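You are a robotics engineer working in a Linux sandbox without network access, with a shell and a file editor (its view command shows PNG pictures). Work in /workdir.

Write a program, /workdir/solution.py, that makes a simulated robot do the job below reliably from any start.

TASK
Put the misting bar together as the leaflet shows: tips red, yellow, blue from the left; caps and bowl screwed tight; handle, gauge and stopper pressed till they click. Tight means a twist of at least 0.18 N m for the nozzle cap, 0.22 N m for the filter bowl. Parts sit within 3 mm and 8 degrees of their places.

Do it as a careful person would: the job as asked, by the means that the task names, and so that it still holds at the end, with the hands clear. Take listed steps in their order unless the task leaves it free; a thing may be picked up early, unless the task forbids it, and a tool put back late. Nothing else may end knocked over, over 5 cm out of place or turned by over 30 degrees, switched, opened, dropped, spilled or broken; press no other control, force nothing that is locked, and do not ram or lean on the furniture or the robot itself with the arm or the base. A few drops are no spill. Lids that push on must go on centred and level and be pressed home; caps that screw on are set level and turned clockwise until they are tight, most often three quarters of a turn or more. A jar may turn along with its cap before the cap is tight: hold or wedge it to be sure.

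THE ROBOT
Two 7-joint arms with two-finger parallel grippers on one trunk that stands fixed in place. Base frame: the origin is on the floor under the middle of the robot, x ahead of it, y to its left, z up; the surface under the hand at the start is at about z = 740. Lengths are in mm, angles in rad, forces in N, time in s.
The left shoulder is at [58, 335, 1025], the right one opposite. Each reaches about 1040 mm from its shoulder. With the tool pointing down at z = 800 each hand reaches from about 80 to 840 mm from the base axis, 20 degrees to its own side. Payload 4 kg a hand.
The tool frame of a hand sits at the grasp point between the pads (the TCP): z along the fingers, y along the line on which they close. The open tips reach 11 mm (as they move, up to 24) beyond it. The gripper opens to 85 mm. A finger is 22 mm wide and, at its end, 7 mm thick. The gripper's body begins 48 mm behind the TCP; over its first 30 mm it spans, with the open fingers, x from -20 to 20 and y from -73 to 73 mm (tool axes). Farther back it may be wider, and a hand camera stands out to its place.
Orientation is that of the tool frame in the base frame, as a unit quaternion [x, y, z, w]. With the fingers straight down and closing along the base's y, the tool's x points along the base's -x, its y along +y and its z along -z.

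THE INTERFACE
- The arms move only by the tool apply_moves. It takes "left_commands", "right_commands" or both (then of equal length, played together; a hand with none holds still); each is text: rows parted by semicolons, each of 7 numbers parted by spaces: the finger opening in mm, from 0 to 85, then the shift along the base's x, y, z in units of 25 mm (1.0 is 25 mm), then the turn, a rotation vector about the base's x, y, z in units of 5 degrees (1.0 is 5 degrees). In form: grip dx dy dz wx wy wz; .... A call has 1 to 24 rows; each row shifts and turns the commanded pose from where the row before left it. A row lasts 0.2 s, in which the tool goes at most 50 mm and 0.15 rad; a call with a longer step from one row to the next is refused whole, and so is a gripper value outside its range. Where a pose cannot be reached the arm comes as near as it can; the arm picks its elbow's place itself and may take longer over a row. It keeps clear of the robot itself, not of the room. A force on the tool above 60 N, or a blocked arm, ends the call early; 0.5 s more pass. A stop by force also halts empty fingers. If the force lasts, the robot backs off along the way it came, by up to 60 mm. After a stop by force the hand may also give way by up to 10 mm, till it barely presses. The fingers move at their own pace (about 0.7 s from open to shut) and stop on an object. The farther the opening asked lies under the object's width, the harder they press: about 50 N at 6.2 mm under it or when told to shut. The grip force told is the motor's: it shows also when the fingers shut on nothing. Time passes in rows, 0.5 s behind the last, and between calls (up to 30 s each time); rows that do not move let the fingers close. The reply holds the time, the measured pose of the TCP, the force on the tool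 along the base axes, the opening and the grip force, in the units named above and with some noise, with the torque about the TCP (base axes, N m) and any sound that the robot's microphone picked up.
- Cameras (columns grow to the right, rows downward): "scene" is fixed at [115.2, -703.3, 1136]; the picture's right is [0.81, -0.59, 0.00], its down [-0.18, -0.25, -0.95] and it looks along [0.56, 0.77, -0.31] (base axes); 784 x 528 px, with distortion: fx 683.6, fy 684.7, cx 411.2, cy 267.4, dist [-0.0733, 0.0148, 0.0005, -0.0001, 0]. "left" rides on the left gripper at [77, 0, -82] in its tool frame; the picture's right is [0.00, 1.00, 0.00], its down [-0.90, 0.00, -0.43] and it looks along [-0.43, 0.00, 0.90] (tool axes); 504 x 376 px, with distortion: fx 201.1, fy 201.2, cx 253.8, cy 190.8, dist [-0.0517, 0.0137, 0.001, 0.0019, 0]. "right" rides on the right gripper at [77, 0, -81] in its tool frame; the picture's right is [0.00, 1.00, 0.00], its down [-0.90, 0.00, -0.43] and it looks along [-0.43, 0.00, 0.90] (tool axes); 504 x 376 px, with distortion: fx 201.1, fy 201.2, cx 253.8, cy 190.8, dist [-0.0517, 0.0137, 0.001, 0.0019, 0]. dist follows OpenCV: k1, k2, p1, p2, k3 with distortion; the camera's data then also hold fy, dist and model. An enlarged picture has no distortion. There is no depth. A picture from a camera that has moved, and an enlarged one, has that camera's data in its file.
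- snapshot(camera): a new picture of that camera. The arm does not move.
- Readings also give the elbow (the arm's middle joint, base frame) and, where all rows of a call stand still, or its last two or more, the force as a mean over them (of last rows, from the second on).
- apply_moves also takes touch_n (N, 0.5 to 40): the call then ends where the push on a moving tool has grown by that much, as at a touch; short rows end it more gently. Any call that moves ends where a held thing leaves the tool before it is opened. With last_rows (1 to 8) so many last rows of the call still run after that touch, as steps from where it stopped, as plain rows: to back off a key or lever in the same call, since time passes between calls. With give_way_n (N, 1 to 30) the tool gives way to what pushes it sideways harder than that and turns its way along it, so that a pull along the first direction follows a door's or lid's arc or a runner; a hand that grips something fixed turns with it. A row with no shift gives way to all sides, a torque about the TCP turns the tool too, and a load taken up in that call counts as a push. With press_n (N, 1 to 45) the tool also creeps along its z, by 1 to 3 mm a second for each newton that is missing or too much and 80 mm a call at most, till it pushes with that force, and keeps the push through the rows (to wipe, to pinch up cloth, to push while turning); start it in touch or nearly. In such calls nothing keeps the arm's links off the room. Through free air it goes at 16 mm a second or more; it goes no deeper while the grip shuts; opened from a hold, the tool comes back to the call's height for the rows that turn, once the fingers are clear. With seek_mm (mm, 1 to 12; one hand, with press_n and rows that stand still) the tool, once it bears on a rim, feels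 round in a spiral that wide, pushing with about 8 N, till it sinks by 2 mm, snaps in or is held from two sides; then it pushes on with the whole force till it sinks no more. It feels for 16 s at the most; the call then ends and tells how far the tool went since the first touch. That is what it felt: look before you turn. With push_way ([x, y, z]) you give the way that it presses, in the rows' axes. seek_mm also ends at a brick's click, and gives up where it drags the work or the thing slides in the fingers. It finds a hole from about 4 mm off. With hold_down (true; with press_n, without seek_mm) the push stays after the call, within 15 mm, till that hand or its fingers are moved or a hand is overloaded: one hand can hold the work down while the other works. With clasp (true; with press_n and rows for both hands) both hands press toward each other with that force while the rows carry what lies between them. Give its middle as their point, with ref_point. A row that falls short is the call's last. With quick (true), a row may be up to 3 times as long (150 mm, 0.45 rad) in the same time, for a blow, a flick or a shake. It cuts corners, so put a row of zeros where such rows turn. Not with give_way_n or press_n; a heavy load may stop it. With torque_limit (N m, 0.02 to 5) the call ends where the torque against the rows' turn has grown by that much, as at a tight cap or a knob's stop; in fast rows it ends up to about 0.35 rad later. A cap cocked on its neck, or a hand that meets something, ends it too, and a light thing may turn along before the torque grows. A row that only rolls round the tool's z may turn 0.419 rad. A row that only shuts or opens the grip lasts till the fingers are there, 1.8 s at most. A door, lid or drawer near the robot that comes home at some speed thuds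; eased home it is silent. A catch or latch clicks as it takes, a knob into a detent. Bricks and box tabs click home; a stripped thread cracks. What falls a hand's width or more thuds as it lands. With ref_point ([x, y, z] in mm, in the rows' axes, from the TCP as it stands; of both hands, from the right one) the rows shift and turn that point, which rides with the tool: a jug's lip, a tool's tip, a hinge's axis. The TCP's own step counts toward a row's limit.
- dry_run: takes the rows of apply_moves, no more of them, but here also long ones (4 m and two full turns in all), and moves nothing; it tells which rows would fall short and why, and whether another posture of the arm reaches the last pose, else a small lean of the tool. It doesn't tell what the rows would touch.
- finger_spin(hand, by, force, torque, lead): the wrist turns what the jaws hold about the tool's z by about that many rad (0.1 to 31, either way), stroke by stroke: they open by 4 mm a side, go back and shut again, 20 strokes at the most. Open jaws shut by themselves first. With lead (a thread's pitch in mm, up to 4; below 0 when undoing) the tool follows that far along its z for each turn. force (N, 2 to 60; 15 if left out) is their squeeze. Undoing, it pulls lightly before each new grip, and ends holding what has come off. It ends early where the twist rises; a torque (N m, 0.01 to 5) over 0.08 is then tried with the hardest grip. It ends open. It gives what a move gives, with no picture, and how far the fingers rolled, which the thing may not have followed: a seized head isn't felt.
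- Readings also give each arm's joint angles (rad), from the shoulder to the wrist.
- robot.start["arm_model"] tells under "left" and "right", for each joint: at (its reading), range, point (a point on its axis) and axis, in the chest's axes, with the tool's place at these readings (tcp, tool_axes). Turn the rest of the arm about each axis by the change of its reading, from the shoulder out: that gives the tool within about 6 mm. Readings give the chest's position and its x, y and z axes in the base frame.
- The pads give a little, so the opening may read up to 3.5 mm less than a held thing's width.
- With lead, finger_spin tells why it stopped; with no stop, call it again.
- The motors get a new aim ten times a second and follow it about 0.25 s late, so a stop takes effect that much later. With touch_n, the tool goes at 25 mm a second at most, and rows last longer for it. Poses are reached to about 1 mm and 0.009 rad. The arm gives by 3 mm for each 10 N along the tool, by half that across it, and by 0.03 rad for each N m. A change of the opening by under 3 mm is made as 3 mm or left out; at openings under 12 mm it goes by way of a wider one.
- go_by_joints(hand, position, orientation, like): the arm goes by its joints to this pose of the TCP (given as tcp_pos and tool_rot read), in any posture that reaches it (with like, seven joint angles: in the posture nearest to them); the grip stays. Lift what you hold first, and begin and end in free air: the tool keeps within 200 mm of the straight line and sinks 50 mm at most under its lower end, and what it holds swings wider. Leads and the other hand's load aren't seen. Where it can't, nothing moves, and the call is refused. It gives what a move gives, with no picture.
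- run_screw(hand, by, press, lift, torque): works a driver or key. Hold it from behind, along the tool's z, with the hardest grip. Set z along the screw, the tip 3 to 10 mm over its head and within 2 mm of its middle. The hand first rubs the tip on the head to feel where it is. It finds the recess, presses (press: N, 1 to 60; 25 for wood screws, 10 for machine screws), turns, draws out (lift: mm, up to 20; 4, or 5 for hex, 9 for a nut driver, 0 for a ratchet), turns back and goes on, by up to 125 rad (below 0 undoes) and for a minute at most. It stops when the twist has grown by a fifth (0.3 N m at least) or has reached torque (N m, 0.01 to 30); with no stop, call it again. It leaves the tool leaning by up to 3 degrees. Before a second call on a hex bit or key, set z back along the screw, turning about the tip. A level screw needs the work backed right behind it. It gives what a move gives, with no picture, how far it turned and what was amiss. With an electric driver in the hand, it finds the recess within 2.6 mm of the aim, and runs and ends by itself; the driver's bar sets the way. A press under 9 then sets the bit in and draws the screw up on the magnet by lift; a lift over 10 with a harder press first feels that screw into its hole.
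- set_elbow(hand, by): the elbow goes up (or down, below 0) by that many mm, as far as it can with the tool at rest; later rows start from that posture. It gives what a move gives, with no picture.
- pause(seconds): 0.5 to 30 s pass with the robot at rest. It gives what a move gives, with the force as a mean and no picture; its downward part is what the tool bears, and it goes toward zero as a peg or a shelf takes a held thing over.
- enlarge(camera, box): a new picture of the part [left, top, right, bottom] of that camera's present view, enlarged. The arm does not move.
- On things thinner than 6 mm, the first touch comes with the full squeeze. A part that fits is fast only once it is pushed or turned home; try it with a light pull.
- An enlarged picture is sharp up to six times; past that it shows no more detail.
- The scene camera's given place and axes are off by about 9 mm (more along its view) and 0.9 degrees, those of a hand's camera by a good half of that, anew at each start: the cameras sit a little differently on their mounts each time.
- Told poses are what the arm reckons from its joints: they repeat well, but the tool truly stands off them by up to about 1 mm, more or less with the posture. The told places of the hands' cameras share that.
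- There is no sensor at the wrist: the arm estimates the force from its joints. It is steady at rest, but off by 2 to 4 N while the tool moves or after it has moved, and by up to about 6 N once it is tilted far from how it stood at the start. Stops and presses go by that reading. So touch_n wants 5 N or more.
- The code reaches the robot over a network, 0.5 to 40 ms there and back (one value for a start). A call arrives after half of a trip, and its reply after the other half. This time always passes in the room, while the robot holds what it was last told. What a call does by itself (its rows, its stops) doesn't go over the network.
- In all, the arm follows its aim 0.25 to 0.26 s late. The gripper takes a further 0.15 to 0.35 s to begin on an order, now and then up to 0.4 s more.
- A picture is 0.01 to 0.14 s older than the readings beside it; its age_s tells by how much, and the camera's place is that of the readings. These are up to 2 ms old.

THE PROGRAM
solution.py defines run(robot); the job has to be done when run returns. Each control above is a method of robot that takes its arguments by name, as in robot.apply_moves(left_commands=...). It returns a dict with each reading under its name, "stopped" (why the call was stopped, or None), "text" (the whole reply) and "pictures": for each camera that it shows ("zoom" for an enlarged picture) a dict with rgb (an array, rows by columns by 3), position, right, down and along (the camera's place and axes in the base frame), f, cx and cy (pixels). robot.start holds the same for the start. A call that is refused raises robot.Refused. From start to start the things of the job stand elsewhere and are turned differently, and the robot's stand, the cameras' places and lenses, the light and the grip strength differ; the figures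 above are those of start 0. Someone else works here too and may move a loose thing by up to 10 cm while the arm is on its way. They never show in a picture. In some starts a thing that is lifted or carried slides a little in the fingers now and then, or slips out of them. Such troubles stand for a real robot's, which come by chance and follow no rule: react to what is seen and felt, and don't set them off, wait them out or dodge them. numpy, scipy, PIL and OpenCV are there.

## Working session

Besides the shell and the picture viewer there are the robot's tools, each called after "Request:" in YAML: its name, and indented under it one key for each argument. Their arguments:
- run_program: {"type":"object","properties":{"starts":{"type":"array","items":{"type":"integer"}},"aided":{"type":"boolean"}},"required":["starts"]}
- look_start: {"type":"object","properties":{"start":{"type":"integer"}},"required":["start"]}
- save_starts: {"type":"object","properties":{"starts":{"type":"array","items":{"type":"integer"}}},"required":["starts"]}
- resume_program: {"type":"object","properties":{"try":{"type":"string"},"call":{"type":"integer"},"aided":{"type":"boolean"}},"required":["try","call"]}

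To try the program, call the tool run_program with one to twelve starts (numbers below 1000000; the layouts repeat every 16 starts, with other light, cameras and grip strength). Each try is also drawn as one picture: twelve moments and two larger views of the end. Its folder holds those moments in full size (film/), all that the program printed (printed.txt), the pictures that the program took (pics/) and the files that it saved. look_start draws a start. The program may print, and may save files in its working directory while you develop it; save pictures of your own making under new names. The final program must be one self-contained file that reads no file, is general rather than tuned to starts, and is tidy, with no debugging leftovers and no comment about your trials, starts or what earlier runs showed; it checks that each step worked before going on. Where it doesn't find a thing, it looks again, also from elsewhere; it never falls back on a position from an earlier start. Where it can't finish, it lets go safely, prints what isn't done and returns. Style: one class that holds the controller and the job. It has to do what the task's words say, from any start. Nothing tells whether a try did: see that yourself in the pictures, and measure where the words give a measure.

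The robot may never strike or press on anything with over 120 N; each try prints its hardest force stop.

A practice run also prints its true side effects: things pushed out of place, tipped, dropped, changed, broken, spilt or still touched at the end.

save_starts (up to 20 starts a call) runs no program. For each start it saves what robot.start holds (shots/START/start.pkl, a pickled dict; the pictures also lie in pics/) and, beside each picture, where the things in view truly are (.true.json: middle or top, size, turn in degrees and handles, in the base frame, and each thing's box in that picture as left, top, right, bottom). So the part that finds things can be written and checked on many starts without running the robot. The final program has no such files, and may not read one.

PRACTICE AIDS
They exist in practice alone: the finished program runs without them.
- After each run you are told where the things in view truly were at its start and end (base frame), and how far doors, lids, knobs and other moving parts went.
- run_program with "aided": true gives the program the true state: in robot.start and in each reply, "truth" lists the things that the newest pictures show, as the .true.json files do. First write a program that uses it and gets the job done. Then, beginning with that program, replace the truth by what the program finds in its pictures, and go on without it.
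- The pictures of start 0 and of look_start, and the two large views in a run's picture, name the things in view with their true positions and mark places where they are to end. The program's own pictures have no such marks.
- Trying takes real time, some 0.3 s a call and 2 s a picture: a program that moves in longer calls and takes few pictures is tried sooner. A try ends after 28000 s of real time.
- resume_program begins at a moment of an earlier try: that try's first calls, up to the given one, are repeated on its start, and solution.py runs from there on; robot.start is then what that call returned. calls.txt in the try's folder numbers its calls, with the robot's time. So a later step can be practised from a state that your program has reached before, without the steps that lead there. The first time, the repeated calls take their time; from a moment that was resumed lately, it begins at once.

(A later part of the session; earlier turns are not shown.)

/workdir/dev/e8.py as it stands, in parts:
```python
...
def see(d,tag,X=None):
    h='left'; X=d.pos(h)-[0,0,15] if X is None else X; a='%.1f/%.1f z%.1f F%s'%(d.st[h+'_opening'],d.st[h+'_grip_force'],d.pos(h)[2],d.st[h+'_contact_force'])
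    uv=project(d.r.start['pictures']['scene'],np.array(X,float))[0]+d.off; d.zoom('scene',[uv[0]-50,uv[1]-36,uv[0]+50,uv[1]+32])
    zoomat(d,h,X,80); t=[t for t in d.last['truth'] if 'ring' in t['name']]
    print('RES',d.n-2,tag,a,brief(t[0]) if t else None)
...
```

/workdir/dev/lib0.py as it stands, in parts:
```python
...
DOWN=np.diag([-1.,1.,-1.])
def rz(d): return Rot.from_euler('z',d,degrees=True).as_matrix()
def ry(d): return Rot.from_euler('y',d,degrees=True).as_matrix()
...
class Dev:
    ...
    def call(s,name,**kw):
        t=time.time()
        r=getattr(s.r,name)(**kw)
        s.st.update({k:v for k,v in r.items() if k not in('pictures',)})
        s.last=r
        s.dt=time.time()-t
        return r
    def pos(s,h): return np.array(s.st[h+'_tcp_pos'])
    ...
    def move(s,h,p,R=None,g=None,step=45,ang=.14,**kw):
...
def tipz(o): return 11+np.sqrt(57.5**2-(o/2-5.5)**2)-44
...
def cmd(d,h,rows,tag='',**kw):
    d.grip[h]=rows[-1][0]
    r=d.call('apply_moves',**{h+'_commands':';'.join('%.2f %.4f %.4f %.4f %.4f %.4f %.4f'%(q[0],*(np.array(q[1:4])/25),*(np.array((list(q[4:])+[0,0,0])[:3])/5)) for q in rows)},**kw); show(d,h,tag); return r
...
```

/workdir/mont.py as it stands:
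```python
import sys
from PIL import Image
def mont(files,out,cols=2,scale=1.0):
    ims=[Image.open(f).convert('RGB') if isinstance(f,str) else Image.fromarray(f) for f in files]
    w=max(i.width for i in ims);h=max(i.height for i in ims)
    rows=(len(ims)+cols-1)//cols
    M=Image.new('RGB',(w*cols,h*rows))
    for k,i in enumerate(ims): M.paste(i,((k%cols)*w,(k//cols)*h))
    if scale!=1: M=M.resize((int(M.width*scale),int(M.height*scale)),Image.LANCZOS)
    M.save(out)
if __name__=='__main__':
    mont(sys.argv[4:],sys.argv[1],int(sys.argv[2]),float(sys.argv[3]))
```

Request:
run_program:
  starts: [256,272,288,304,320,336]
  aided: true

```text
start 256: the program ran to its end; ended at 26 s after 37 calls; force stops 0; side effects: none; picture: runs/011_start256/film.png
truly, at the start (base frame, mm): nozzle strainer middle [543.0, -130.0, 754.0], turned -3.0 degrees; nozzle strainer middle [856.0, -126.0, 754.0], turned 141.0 degrees; nozzle strainer middle [383.0, -138.0, 754.0], turned -40.0 degrees; red spray tip middle [645.0, -151.0, 752.0], turned -160.0 degrees; yellow spray tip middle [615.0, 6.0, 764.0], turned -42.0 degrees; blue spray tip middle [611.0, -242.0, 752.0], turned -110.0 degrees; sealing ring middle [706.0, 384.0, 776.0], turned -93.0 degrees; filter cartridge middle [441.0, 227.0, 769.0], turned 106.0 degrees; nozzle cap middle [434.0, -225.0, 752.0], turned 179.0 degrees; nozzle cap middle [667.0, -343.0, 752.0], turned -79.0 degrees; nozzle cap middle [485.0, 52.0, 752.0], turned -56.0 degrees; filter bowl middle [499.0, 581.0, 764.0], turned 80.0 degrees; valve handle middle [786.0, 223.0, 749.0], turned -148.0 degrees; pressure gauge middle [493.0, 350.0, 761.0], turned -75.0 degrees; drain stopper middle [495.0, 272.0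, 747.0], turned -161.0 degrees; gauge holder middle [703.0, 316.0, 758.0], turned -93.0 degrees
truly, at the end (base frame, mm): nozzle strainer middle [543.0, -130.0, 754.0], turned -3.0 degrees; nozzle strainer middle [856.0, -126.0, 754.0], turned 141.0 degrees; nozzle strainer middle [383.0, -138.0, 754.0], turned -40.0 degrees; red spray tip middle [645.0, -151.0, 752.0], turned -160.0 degrees; yellow spray tip middle [615.0, 6.0, 764.0], turned -42.0 degrees; blue spray tip middle [611.0, -242.0, 752.0], turned -110.0 degrees; sealing ring middle [706.0, 384.0, 775.0], turned -94.0 degrees; filter cartridge middle [441.0, 227.0, 769.0], turned 106.0 degrees; nozzle cap middle [434.0, -225.0, 752.0], turned 179.0 degrees; nozzle cap middle [667.0, -343.0, 752.0], turned -79.0 degrees; nozzle cap middle [485.0, 52.0, 752.0], turned -56.0 degrees; filter bowl middle [499.0, 581.0, 764.0], turned 80.0 degrees; valve handle middle [786.0, 223.0, 749.0], turned -148.0 degrees; pressure gauge middle [493.0, 350.0, 761.0], turned -75.0 degrees; drain stopper middle [495.0, 272.0, 747.0], turned -161.0 degrees; gauge holder middle [703.0, 316.0, 758.0], turned -93.0 degrees

start 272: the program ran to its end; ended at 29 s after 37 calls; force stops 0; side effects: none; picture: runs/011_start272/film.png
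truly, at the start (base frame, mm): nozzle strainer middle [543.0, -130.0, 754.0], turned -3.0 degrees; nozzle strainer middle [856.0, -126.0, 754.0], turned 141.0 degrees; nozzle strainer middle [383.0, -138.0, 754.0], turned -40.0 degrees; red spray tip middle [645.0, -151.0, 752.0], turned -160.0 degrees; yellow spray tip middle [615.0, 6.0, 764.0], turned -42.0 degrees; blue spray tip middle [611.0, -242.0, 752.0], turned -110.0 degrees; sealing ring middle [706.0, 384.0, 776.0], turned -93.0 degrees; filter cartridge middle [441.0, 227.0, 769.0], turned 106.0 degrees; nozzle cap middle [434.0, -225.0, 752.0], turned 179.0 degrees; nozzle cap middle [667.0, -343.0, 752.0], turned -79.0 degrees; nozzle cap middle [485.0, 52.0, 752.0], turned -56.0 degrees; filter bowl middle [499.0, 581.0, 764.0], turned 80.0 degrees; valve handle middle [786.0, 223.0, 749.0], turned -148.0 degrees; pressure gauge middle [493.0, 350.0, 761.0], turned -75.0 degrees; drain stopper middle [495.0, 272.0, 747.0], turned -161.0 degrees; gauge holder middle [703.0, 316.0, 758.0], turned -93.0 degrees
truly, at the end (base frame, mm): nozzle strainer middle [543.0, -130.0, 754.0], turned -3.0 degrees; nozzle strainer middle [383.0, -138.0, 754.0], turned -40.0 degrees; red spray tip middle [645.0, -151.0, 752.0], turned -160.0 degrees; yellow spray tip middle [615.0, 6.0, 764.0], turned -42.0 degrees; blue spray tip middle [611.0, -242.0, 752.0], turned -110.0 degrees; sealing ring middle [713.0, 386.0, 774.0], turned -86.0 degrees; filter cartridge middle [441.0, 227.0, 769.0], turned 106.0 degrees; nozzle cap middle [434.0, -225.0, 752.0], turned 179.0 degrees; nozzle cap middle [667.0, -343.0, 752.0], turned -79.0 degrees; nozzle cap middle [485.0, 52.0, 752.0], turned -56.0 degrees; filter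 bowl middle [499.0, 581.0, 764.0], turned 80.0 degrees; valve handle middle [786.0, 223.0, 749.0], turned -148.0 degrees; pressure gauge middle [493.0, 350.0, 761.0], turned -75.0 degrees; drain stopper middle [495.0, 272.0, 747.0], turned -161.0 degrees; gauge holder middle [705.0, 315.0, 758.0], turned -93.0 degrees; leaflet middle [932.0, 126.0, 873.0], turned -87.0 degrees

start 288: the program ran to its end; ended at 27 s after 38 calls; force stops 0; side effects: none; picture: runs/011_start288/film.png
truly, at the start (base frame, mm): nozzle strainer middle [543.0, -130.0, 754.0], turned -3.0 degrees; nozzle strainer middle [856.0, -126.0, 754.0], turned 141.0 degrees; nozzle strainer middle [383.0, -138.0, 754.0], turned -40.0 degrees; red spray tip middle [645.0, -151.0, 752.0], turned -160.0 degrees; yellow spray tip middle [615.0, 6.0, 764.0], turned -42.0 degrees; blue spray tip middle [611.0, -242.0, 752.0], turned -110.0 degrees; sealing ring middle [706.0, 384.0, 776.0], turned -93.0 degrees; filter cartridge middle [441.0, 227.0, 769.0], turned 106.0 degrees; nozzle cap middle [434.0, -225.0, 752.0], turned 179.0 degrees; nozzle cap middle [667.0, -343.0, 752.0], turned -79.0 degrees; nozzle cap middle [485.0, 52.0, 752.0], turned -56.0 degrees; filter bowl middle [499.0, 581.0, 764.0], turned 80.0 degrees; valve handle middle [786.0, 223.0, 749.0], turned -148.0 degrees; pressure gauge middle [493.0, 350.0, 761.0], turned -75.0 degrees; drain stopper middle [495.0, 272.0, 747.0], turned -161.0 degrees; green spray tip middle [699.0, -103.0, 770.0], turned -88.0 degrees
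truly, at the end (base frame, mm): nozzle strainer middle [543.0, -130.0, 754.0], turned -3.0 degrees; nozzle strainer middle [856.0, -126.0, 754.0], turned 141.0 degrees; nozzle strainer middle [383.0, -138.0, 754.0], turned -40.0 degrees; red spray tip middle [645.0, -151.0, 752.0], turned -160.0 degrees; yellow spray tip middle [615.0, 6.0, 764.0], turned -42.0 degrees; blue spray tip middle [611.0, -242.0, 752.0], turned -110.0 degrees; sealing ring middle [707.0, 384.0, 776.0], turned -92.0 degrees; filter cartridge middle [441.0, 227.0, 769.0], turned 106.0 degrees; nozzle cap middle [434.0, -225.0, 752.0], turned 179.0 degrees; nozzle cap middle [667.0, -343.0, 752.0], turned -79.0 degrees; nozzle cap middle [485.0, 52.0, 752.0], turned -56.0 degrees; filter bowl middle [499.0, 581.0, 764.0], turned 80.0 degrees; valve handle middle [786.0, 223.0, 749.0], turned -148.0 degrees; pressure gauge middle [493.0, 350.0, 761.0], turned -75.0 degrees; drain stopper middle [495.0, 272.0, 747.0], turned -161.0 degrees; gauge holder middle [703.0, 316.0, 758.0], turned -93.0 degrees

start 304: the program ran to its end; ended at 21 s after 26 calls; force stops 0; side effects: none; picture: runs/011_start304/film.png
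truly, at the start (base frame, mm): nozzle strainer middle [543.0, -130.0, 754.0], turned -3.0 degrees; nozzle strainer middle [856.0, -126.0, 754.0], turned 141.0 degrees; nozzle strainer middle [383.0, -138.0, 754.0], turned -40.0 degrees; red spray tip middle [645.0, -151.0, 752.0], turned -160.0 degrees; yellow spray tip middle [615.0, 6.0, 764.0], turned -42.0 degrees; blue spray tip middle [611.0, -242.0, 752.0], turned -110.0 degrees; sealing ring middle [706.0, 384.0, 776.0], turned -93.0 degrees; filter cartridge middle [441.0, 227.0, 769.0], turned 106.0 degrees; nozzle cap middle [434.0, -225.0, 752.0], turned 179.0 degrees; nozzle cap middle [667.0, -343.0, 752.0], turned -79.0 degrees; nozzle cap middle [485.0, 52.0, 752.0], turned -56.0 degrees; filter bowl middle [499.0, 581.0, 764.0], turned 80.0 degrees; valve handle middle [786.0, 223.0, 749.0], turned -148.0 degrees; pressure gauge middle [493.0, 350.0, 761.0], turned -75.0 degrees; drain stopper middle [495.0, 272.0, 747.0], turned -161.0 degrees
truly, at the end (base frame, mm): nozzle strainer middle [543.0, -130.0, 754.0], turned -3.0 degrees; nozzle strainer middle [856.0, -126.0, 754.0], turned 141.0 degrees; nozzle strainer middle [383.0, -138.0, 754.0], turned -40.0 degrees; red spray tip middle [645.0, -151.0, 752.0], turned -160.0 degrees; yellow spray tip middle [615.0, 6.0, 764.0], turned -42.0 degrees; blue spray tip middle [611.0, -242.0, 752.0], turned -110.0 degrees; sealing ring middle [712.0, 387.0, 774.0], turned -97.0 degrees; filter cartridge middle [441.0, 227.0, 769.0], turned 106.0 degrees; nozzle cap middle [434.0, -225.0, 752.0], turned 179.0 degrees; nozzle cap middle [667.0, -343.0, 752.0], turned -79.0 degrees; nozzle cap middle [485.0, 52.0, 752.0], turned -56.0 degrees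; filter bowl middle [499.0, 581.0, 764.0], turned 80.0 degrees; valve handle middle [786.0, 223.0, 749.0], turned -148.0 degrees; pressure gauge middle [493.0, 350.0, 761.0], turned -75.0 degrees; drain stopper middle [495.0, 272.0, 747.0], turned -161.0 degrees; gauge holder middle [703.0, 316.0, 758.0], turned -93.0 degrees

start 320: the program ran to its end; ended at 26 s after 26 calls; force stops 0; side effects: none; picture: runs/011_start320/film.png
truly, at the start (base frame, mm): nozzle strainer middle [543.0, -130.0, 754.0], turned -3.0 degrees; nozzle strainer middle [856.0, -126.0, 754.0], turned 141.0 degrees; nozzle strainer middle [383.0, -138.0, 754.0], turned -40.0 degrees; red spray tip middle [645.0, -151.0, 752.0], turned -160.0 degrees; yellow spray tip middle [615.0, 6.0, 764.0], turned -42.0 degrees; blue spray tip middle [611.0, -242.0, 752.0], turned -110.0 degrees; sealing ring middle [706.0, 384.0, 776.0], turned -93.0 degrees; filter cartridge middle [441.0, 227.0, 769.0], turned 106.0 degrees; nozzle cap middle [434.0, -225.0, 752.0], turned 179.0 degrees; nozzle cap middle [667.0, -343.0, 752.0], turned -79.0 degrees; nozzle cap middle [485.0, 52.0, 752.0], turned -56.0 degrees; filter bowl middle [499.0, 581.0, 764.0], turned 80.0 degrees; valve handle middle [786.0, 223.0, 749.0], turned -148.0 degrees; pressure gauge middle [493.0, 350.0, 761.0], turned -75.0 degrees; drain stopper middle [495.0, 272.0, 747.0], turned -161.0 degrees; gauge holder middle [703.0, 316.0, 758.0], turned -93.0 degrees
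truly, at the end (base frame, mm): nozzle strainer middle [543.0, -130.0, 754.0], turned -3.0 degrees; nozzle strainer middle [856.0, -126.0, 754.0], turned 141.0 degrees; nozzle strainer middle [383.0, -138.0, 754.0], turned -40.0 degrees; red spray tip middle [645.0, -151.0, 752.0], turned -160.0 degrees; yellow spray tip middle [615.0, 6.0, 764.0], turned -42.0 degrees; blue spray tip middle [611.0, -242.0, 752.0], turned -110.0 degrees; sealing ring middle [706.0, 384.0, 776.0], turned -93.0 degrees; filter cartridge middle [441.0, 227.0, 769.0], turned 106.0 degrees; nozzle cap middle [434.0, -225.0, 752.0], turned 179.0 degrees; nozzle cap middle [667.0, -343.0, 752.0], turned -79.0 degrees; nozzle cap middle [485.0, 52.0, 752.0], turned -56.0 degrees; filter bowl middle [499.0, 581.0, 764.0], turned 80.0 degrees; valve handle middle [786.0, 223.0, 749.0], turned -148.0 degrees; pressure gauge middle [493.0, 350.0, 761.0], turned -75.0 degrees; drain stopper middle [495.0, 272.0, 747.0], turned -161.0 degrees; gauge holder middle [703.0, 316.0, 758.0], turned -93.0 degrees

start 336: the program ran to its end; ended at 31 s after 38 calls; force stops 0; side effects: none; picture: runs/011_start336/film.png
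truly, at the start (base frame, mm): nozzle strainer middle [543.0, -130.0, 754.0], turned -3.0 degrees; nozzle strainer middle [856.0, -126.0, 754.0], turned 141.0 degrees; nozzle strainer middle [383.0, -138.0, 754.0], turned -40.0 degrees; red spray tip middle [645.0, -151.0, 752.0], turned -160.0 degrees; yellow spray tip middle [615.0, 6.0, 764.0], turned -42.0 degrees; blue spray tip middle [611.0, -242.0, 752.0], turned -110.0 degrees; sealing ring middle [706.0, 384.0, 776.0], turned -93.0 degrees; filter cartridge middle [441.0, 227.0, 769.0], turned 106.0 degrees; nozzle cap middle [434.0, -225.0, 752.0], turned 179.0 degrees; nozzle cap middle [667.0, -343.0, 752.0], turned -79.0 degrees; nozzle cap middle [485.0, 52.0, 752.0], turned -56.0 degrees; filter bowl middle [499.0, 581.0, 764.0], turned 80.0 degrees; valve handle middle [786.0, 223.0, 749.0], turned -148.0 degrees; pressure gauge middle [493.0, 350.0, 761.0], turned -75.0 degrees; drain stopper middle [495.0, 272.0, 747.0], turned -161.0 degrees; green spray tip middle [699.0, -103.0, 770.0], turned -88.0 degrees
truly, at the end (base frame, mm): nozzle strainer middle [543.0, -130.0, 754.0], turned -3.0 degrees; nozzle strainer middle [856.0, -126.0, 754.0], turned 141.0 degrees; nozzle strainer middle [383.0, -138.0, 754.0], turned -40.0 degrees; red spray tip middle [645.0, -151.0, 752.0], turned -160.0 degrees; yellow spray tip middle [615.0, 6.0, 764.0], turned -42.0 degrees; blue spray tip middle [611.0, -242.0, 752.0], turned -110.0 degrees; sealing ring middle [706.0, 377.0, 774.0], turned -95.0 degrees; filter cartridge middle [441.0, 227.0, 769.0], turned 106.0 degrees; nozzle cap middle [434.0, -225.0, 752.0], turned 179.0 degrees; nozzle cap middle [667.0, -343.0, 752.0], turned -79.0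 degrees; nozzle cap middle [485.0, 52.0, 752.0], turned -56.0 degrees; filter bowl middle [499.0, 581.0, 764.0], turned 80.0 degrees; valve handle middle [786.0, 223.0, 749.0], turned -148.0 degrees; pressure gauge middle [493.0, 350.0, 761.0], turned -75.0 degrees; drain stopper middle [495.0, 272.0, 747.0], turned -161.0 degrees; gauge holder middle [703.0, 316.0, 758.0], turned -93.0 degrees
```

```bash
cd /workdir; for s in 256 272 288 304 320 336; do echo == $s; grep RES runs/011_start$s/log.txt | cut -c5-; done
```

```text
== 256
0 at 60.4/0.1 z793.1 F[-1.9, -1.5, -0.2] 706,384 y-93 t0 f774
2 shut 47.6/8.6 z793.0 F[-1.7, -1.5, -0.2] 707,383 y-93 t2 f774
4 rest 47.6/8.6 z793.0 F[-1.6, -1.5, -0.2] 707,383 y-93 t2 f774
6 up 0.6 47.6/8.4 z793.0 F[-1.7, -1.6, -0.2] 707,383 y-93 t2 f774
8 up 0.6 47.6/6.9 z794.3 F[-1.5, -1.9, -0.3] 707,383 y-93 t2 f774
10 up 1 47.2/6.3 z794.9 F[-1.4, -1.9, -0.6] 707,383 y-93 t2 f774
12 up 1 47.2/5.4 z796.0 F[-1.3, -2.1, -0.2] 707,383 y-93 t3 f774
14 up 2 45.2/0.0 z798.2 F[-1.5, -1.3, 0.5] 706,384 y-94 t2 f773
16 up 2 45.2/0.1 z800.2 F[-1.0, -0.9, 0.0] 706,384 y-94 t2 f773
18 up 4 45.2/0.2 z804.2 F[-0.9, 0.1, 0.8] 706,384 y-94 t2 f773
20 up 10 45.2/0.0 z814.3 F[-1.1, 0.7, 0.8] 706,384 y-94 t2 f773
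== 272
0 at 60.4/0.0 z792.3 F[0.8, -1.2, 0.2] 706,384 y-93 t0 f774
2 shut 47.6/48.2 z792.5 F[0.5, -1.0, 0.1] 706,384 y-93 t1 f774
4 rest 47.6/48.6 z792.5 F[0.3, -1.2, 0.0] 706,384 y-93 t1 f774
6 up 0.6 47.6/48.2 z792.5 F[0.3, -1.0, 0.1] 706,384 y-93 t1 f774
8 up 0.6 0.0/39.8 z803.4 F[0.6, -1.1, -1.4] 713,386 y-86 t23 f760
10 up 1 0.0/38.9 z805.1 F[1.0, -1.8, -1.3] 713,386 y-86 t22 f760
12 up 1 0.0/39.5 z806.0 F[0.8, -1.1, -1.5] 713,386 y-86 t22 f760
14 up 2 0.0/39.4 z808.1 F[0.9, -0.9, -1.4] 713,386 y-86 t22 f760
16 up 2 0.0/39.4 z810.0 F[0.7, -0.3, -0.8] 713,386 y-86 t22 f760
18 up 4 0.0/38.3 z814.3 F[0.8, -0.3, 0.6] 713,386 y-86 t22 f760
20 up 10 0.0/39.4 z823.7 F[1.0, 0.1, -1.3] 713,386 y-86 t22 f760
== 288
0 shut 47.6/1.0 z790.8 F[-0.5, 2.0, 1.2] 707,384 y-93 t3 f774
2 up 1 47.6/1.0 z791.8 F[-0.7, 1.6, 1.4] 707,384 y-93 t3 f775
4 up 2 47.6/0.4 z794.5 F[-1.2, 1.8, 1.0] 707,384 y-93 t3 f777
6 up 3 47.6/1.4 z797.0 F[-0.8, 2.2, 1.0] 707,384 y-93 t3 f780
8 hard 43.6/0.7 z798.3 F[-0.6, 2.5, 2.8] 707,384 y-93 t0 f774
10 rest 43.6/0.4 z798.5 F[-0.2, 2.5, 4.2] 707,384 y-93 t0 f774
12 up 1 43.6/0.4 z798.5 F[-0.2, 2.4, 3.8] 707,384 y-93 t0 f774
14 up 2 43.6/0.0 z800.5 F[-0.3, 2.2, 0.2] 707,384 y-92 t1 f773
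16 up 4 43.6/0.0 z804.4 F[-0.6, 1.5, 0.8] 707,384 y-92 t1 f773
18 up 10 43.6/0.1 z814.3 F[0.0, 2.2, -0.3] 707,384 y-92 t1 f773
20 up 20 43.6/0.1 z834.3 F[0.0, 2.9, 1.1] 707,384 y-92 t1 f773
== 304
0 at 16.0/0.7 z799.8 F[-0.1, -0.3, -0.1] 707,384 y-92 t1 f773
2 shut 0.0/30.8 z799.7 F[0.2, -0.6, -0.6] 712,387 y-97 t20 f760
4 up 1 0.0/30.2 z801.0 F[0.2, -0.5, -0.7] 712,387 y-97 t20 f760
6 up 2 0.0/30.4 z803.0 F[0.6, -0.6, -1.1] 712,387 y-97 t20 f760
8 up 4 0.0/30.2 z807.1 F[0.9, -0.3, -1.5] 712,387 y-97 t20 f760
10 up 10 0.0/30.7 z816.3 F[0.1, -0.9, -1.1] 712,387 y-97 t20 f760
12 up 20 0.0/31.1 z837.0 F[-0.3, -1.5, -1.2] 712,387 y-97 t20 f760
== 320
0 at 15.6/0.1 z840.6 F[-2.6, 1.5, 2.8] 706,384 y-93 t0 f774
2 shut 0.0/35.4 z840.7 F[-2.6, 1.4, 2.9] 706,384 y-93 t0 f774
4 up 1 0.0/35.3 z841.8 F[-2.7, 1.1, 2.0] 706,384 y-93 t0 f774
6 up 2 0.0/35.0 z843.5 F[-2.6, 0.2, 0.6] 706,384 y-93 t0 f774
8 up 4 0.0/35.5 z846.9 F[-0.6, 0.1, 0.8] 706,384 y-93 t0 f774
10 up 10 0.0/35.2 z857.7 F[-2.5, 1.1, 1.6] 706,384 y-93 t0 f774
12 up 20 0.0/35.3 z876.6 F[-1.8, 0.0, 1.2] 706,384 y-93 t0 f774
== 336
0 at 60.5/0.0 z792.3 F[-0.3, 0.4, 0.2] 706,384 y-93 t0 f774
2 shut 48.6/22.4 z793.1 F[-0.5, 0.4, -0.1] 706,384 y-93 t1 f774
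4 rest 48.6/22.4 z793.1 F[-0.5, 0.4, -0.3] 706,384 y-93 t1 f774
6 up 0.6 48.6/22.0 z793.1 F[-0.4, 0.5, -0.3] 706,384 y-93 t1 f774
8 up 0.6 48.6/18.6 z794.2 F[-0.1, 0.5, -0.6] 706,384 y-93 t1 f775
10 up 1 47.9/13.3 z795.3 F[0.4, 0.5, -0.6] 706,384 y-93 t1 f774
12 up 1 43.8/0.1 z796.2 F[0.5, -0.7, 0.6] 706,378 y-95 t21 f763
14 up 2 43.8/0.1 z798.0 F[0.1, -1.3, 0.2] 706,377 y-95 t20 f764
16 up 2 43.8/0.0 z800.0 F[0.0, -0.8, -1.1] 706,377 y-95 t20 f764
18 up 4 43.8/0.1 z803.6 F[-0.2, -0.4, -1.0] 706,377 y-95 t20 f764
20 up 10 43.8/0.0 z814.2 F[0.7, -0.5, -1.8] 706,377 y-95 t20 f764
```

```bash
cd /workdir; r=runs/011_start; python3 mont.py v/a.png 4 0.85 ${r}256/p00[02].png ${r}256/p01[24].png ${r}256/p00[13].png ${r}256/p01[35].png ${r}288/p00[68].png ${r}288/p00[79].png
```

```text
(no output)
```

View /workdir/v/a.png

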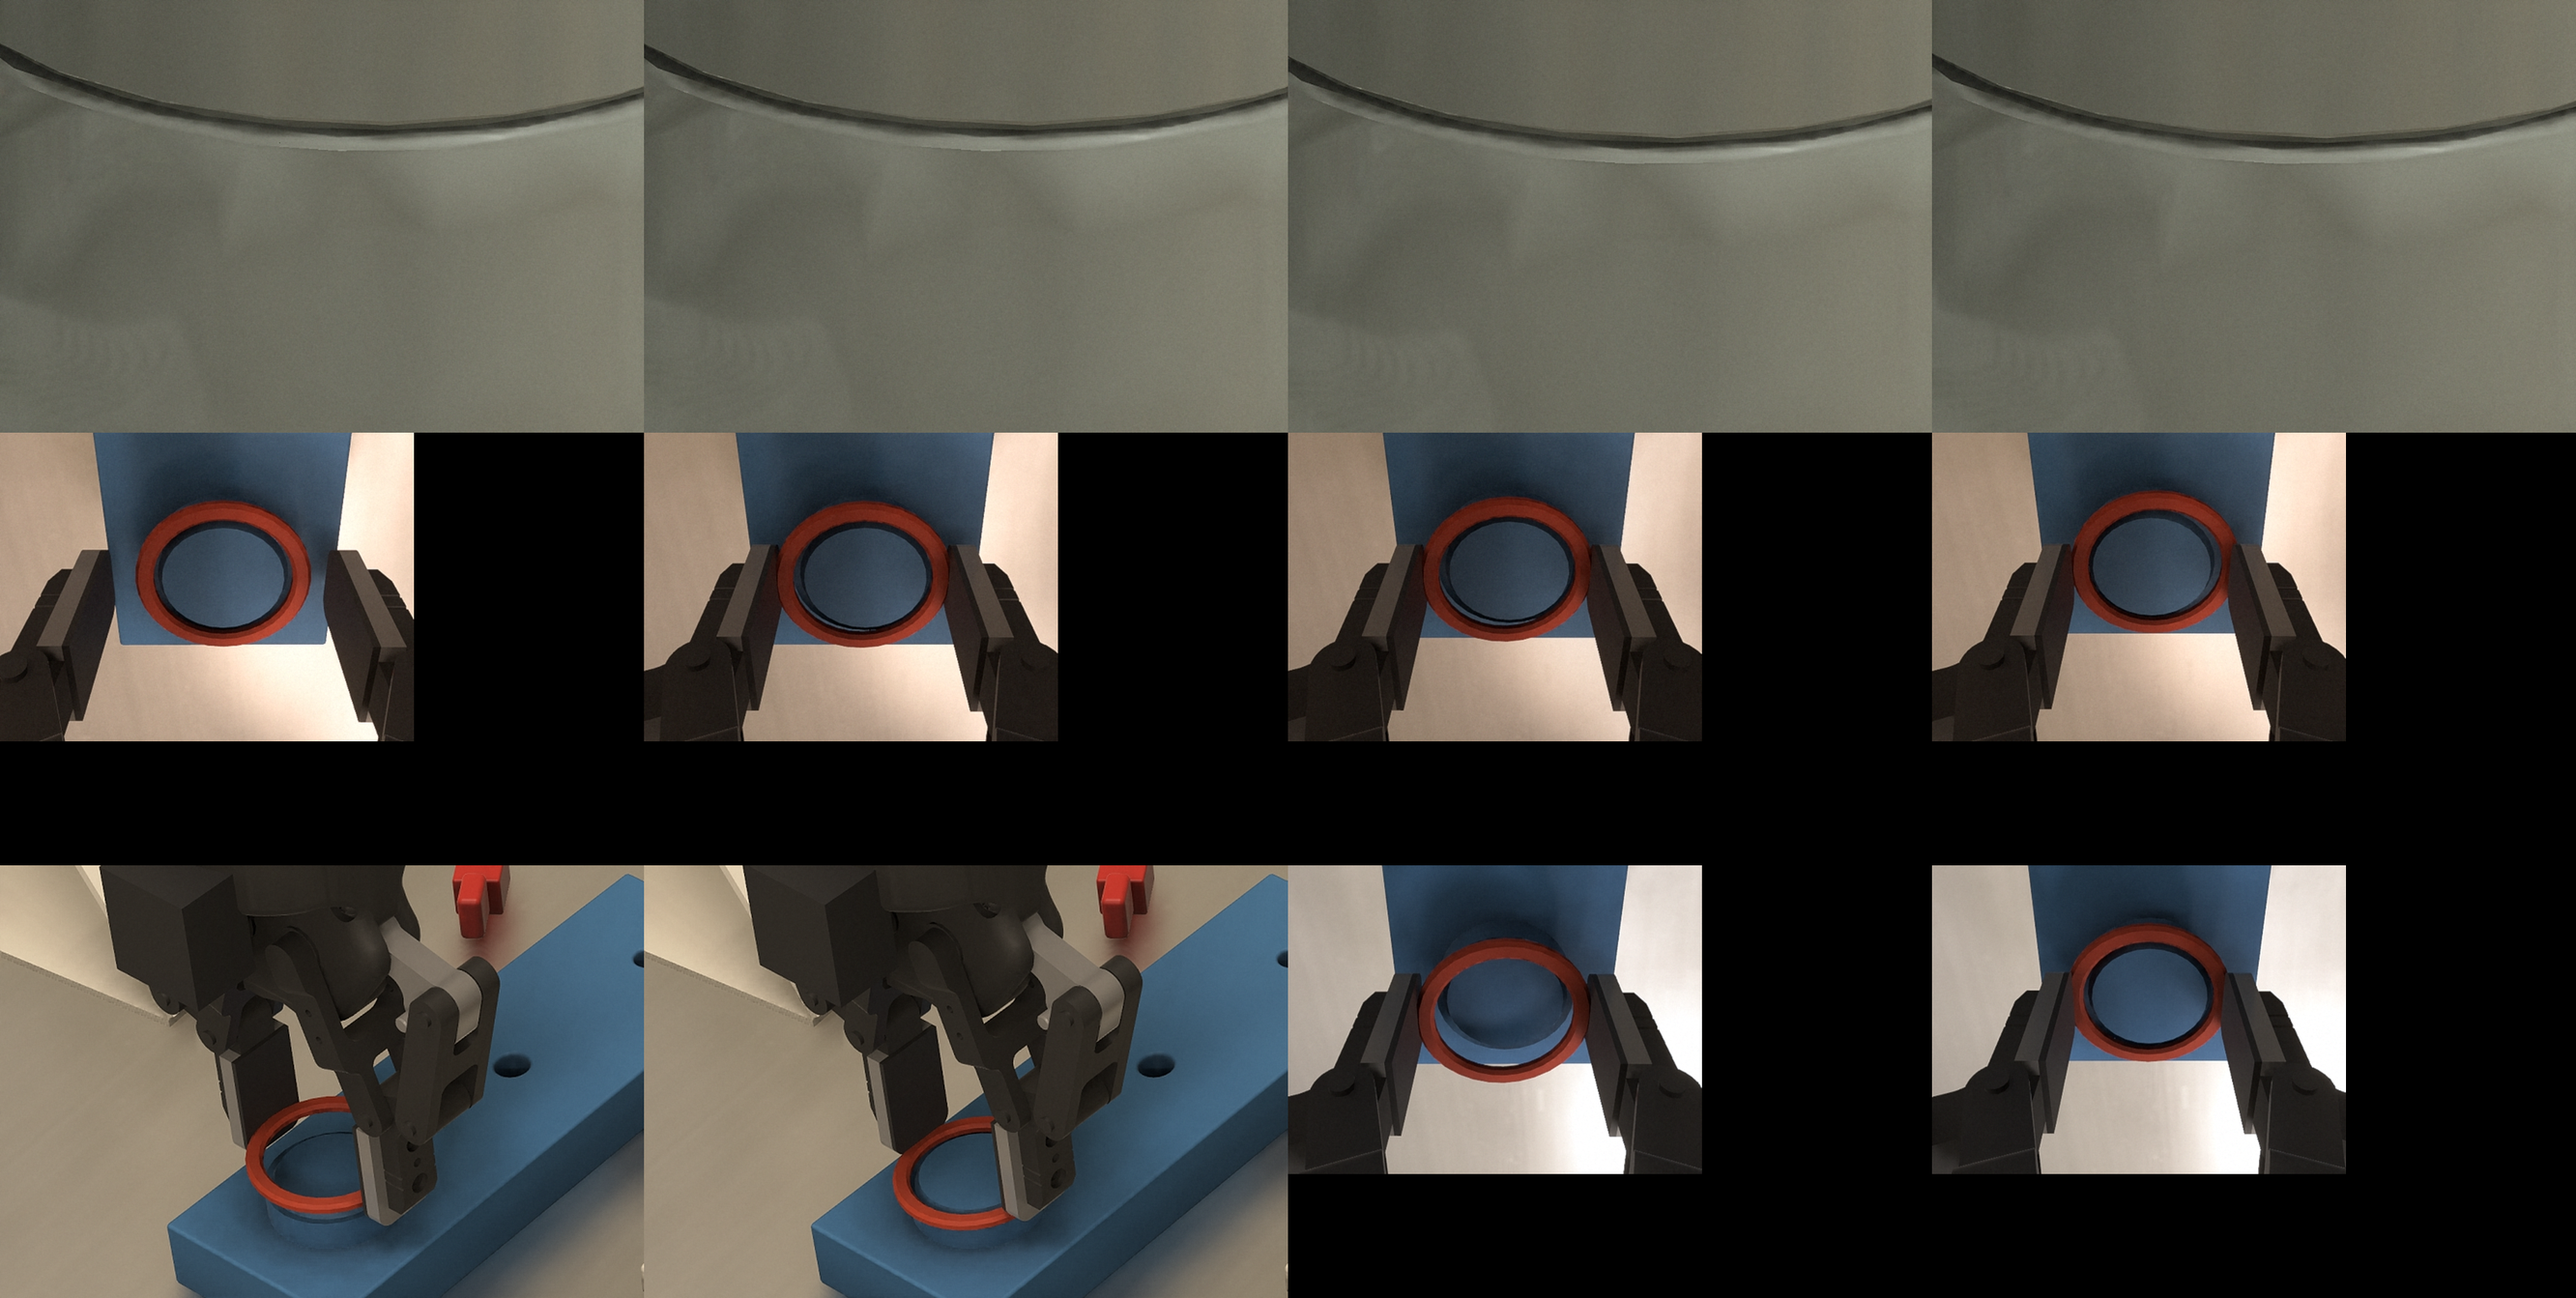

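```bash
cd /workdir; r=runs/011_start; python3 mont.py v/a.png 3 0.62 ${r}272/p00[028].png ${r}336/p00[02].png ${r}336/p010.png ${r}304/p00[02].png ${r}320/p000.png
```

```text
(no output)
```

View /workdir/v/a.png

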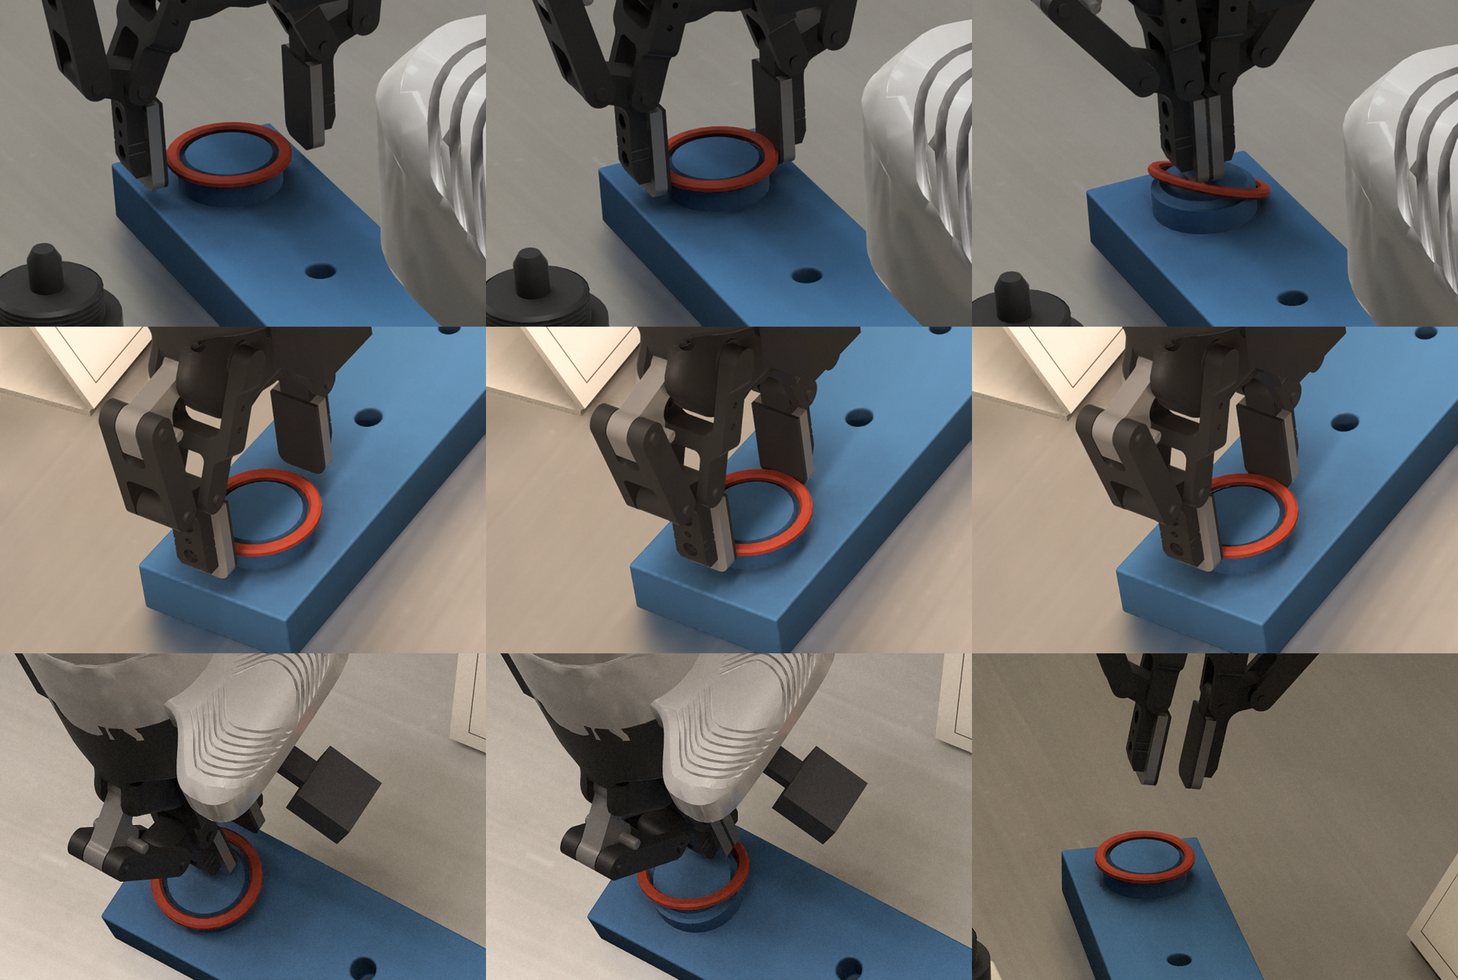

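```bash
cd /workdir; python3 - <<'EOF'
s=open('dev/e8.py').read().split('def run')[0]
s+='''
def tr(d): return [t for t in d.last['truth'] if 'ring' in t['name']][0]
def go(d,h,p,R,g=None,step=45,**kw): d.move(h,p,R,g,step=step,**kw); d.move(h,p,R,g) if not d.last['stopped'] else None
def run(robot):
    sys.stdout=open('log.txt','w',buffering=1); s=int(os.getcwd().split('start')[-1]); d=Dev(robot); k=s//16-22; h='left'; d.off=0
    r0,r1,rho,ptilt,tipz_,shift=[(22,22,0,0,827,0),(21,25,22,0,815,0),(22.5,22.5,35,0,811,0),(20,26,0,25,820,1),(21.5,24,22,22,820,1),(22,25,0,12,827,.5)][k]
    R=rz(87)@DOWN; c=np.array([706.7,384,776]); u=np.array([-1.,0,0]); d.move('right',[400,-450,1100]); d.move(h,[*c[:2],880],R,0)
    go(d,h,c+u*(r0+7)+[0,0,5+24.4],R); see(d,'over',c); d.move(h,c+u*(r0+7)+[0,0,2+24.4],R,step=1.5); d.move(h,c+u*(r1+7)+[0,0,-5+24.4],R,step=1,touch_n=6); see(d,'pressed',c); d.move(h,d.pos(h)+u*3+[0,0,40],R); see(d,'up',c)
    t=tr(d); c=np.array(t['centre'])+[.7,0,0]; tl=t['tilt']; e=ry(-tl)@[1,0,0]
    G=ry(-tl+rho)@R; wall=c+e*20.3; T=wall+G[:,2]*(4-tipz(7))
    go(d,h,T-G[:,2]*15,G,17); d.move(h,T,G,step=3); go(d,h,T,G); see(d,'at',c); cmd(d,h,[(0,0,0,0)]); see(d,'shut',c); d.move(h,T+[0,0,15],G,step=5); see(d,'lift',c); d.move(h,[*T[:2],890],G); d.call('pause',seconds=8); see(d,'held')
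    G=ry(-ptilt+rho)@R; e=ry(-ptilt)@[1,0,0]; wall=np.array([583.1-shift,280.8,0])+e*20.3; wall[2]=tipz_+4; T=wall+G[:,2]*(4-tipz(7)); X=[583,281,810]
    d.move(h,[*T[:2],890],G); go(d,h,T+[0,0,10],G); d.move(h,T,G,step=2,touch_n=6); see(d,'over',X); cmd(d,h,[(13,0,0,0)]); see(d,'open',X); d.move(h,d.pos(h)+[0,0,50],G); see(d,'away',X)
    for yaw in (87,177):
        R=rz(yaw)@DOWN; go(d,h,[583.1,280.8,840],R,43); d.move(h,[583.1,280.8,799+tipz(43)],R,step=2,touch_n=6); see(d,'push',X); d.move(h,[583.1,280.8,860],R); see(d,'after',X)
'''
open('dev/e9.py','w').write(s)
EOF
cat dev/lib0.py dev/e9.py > solution.py
```

```text
(no output)
```

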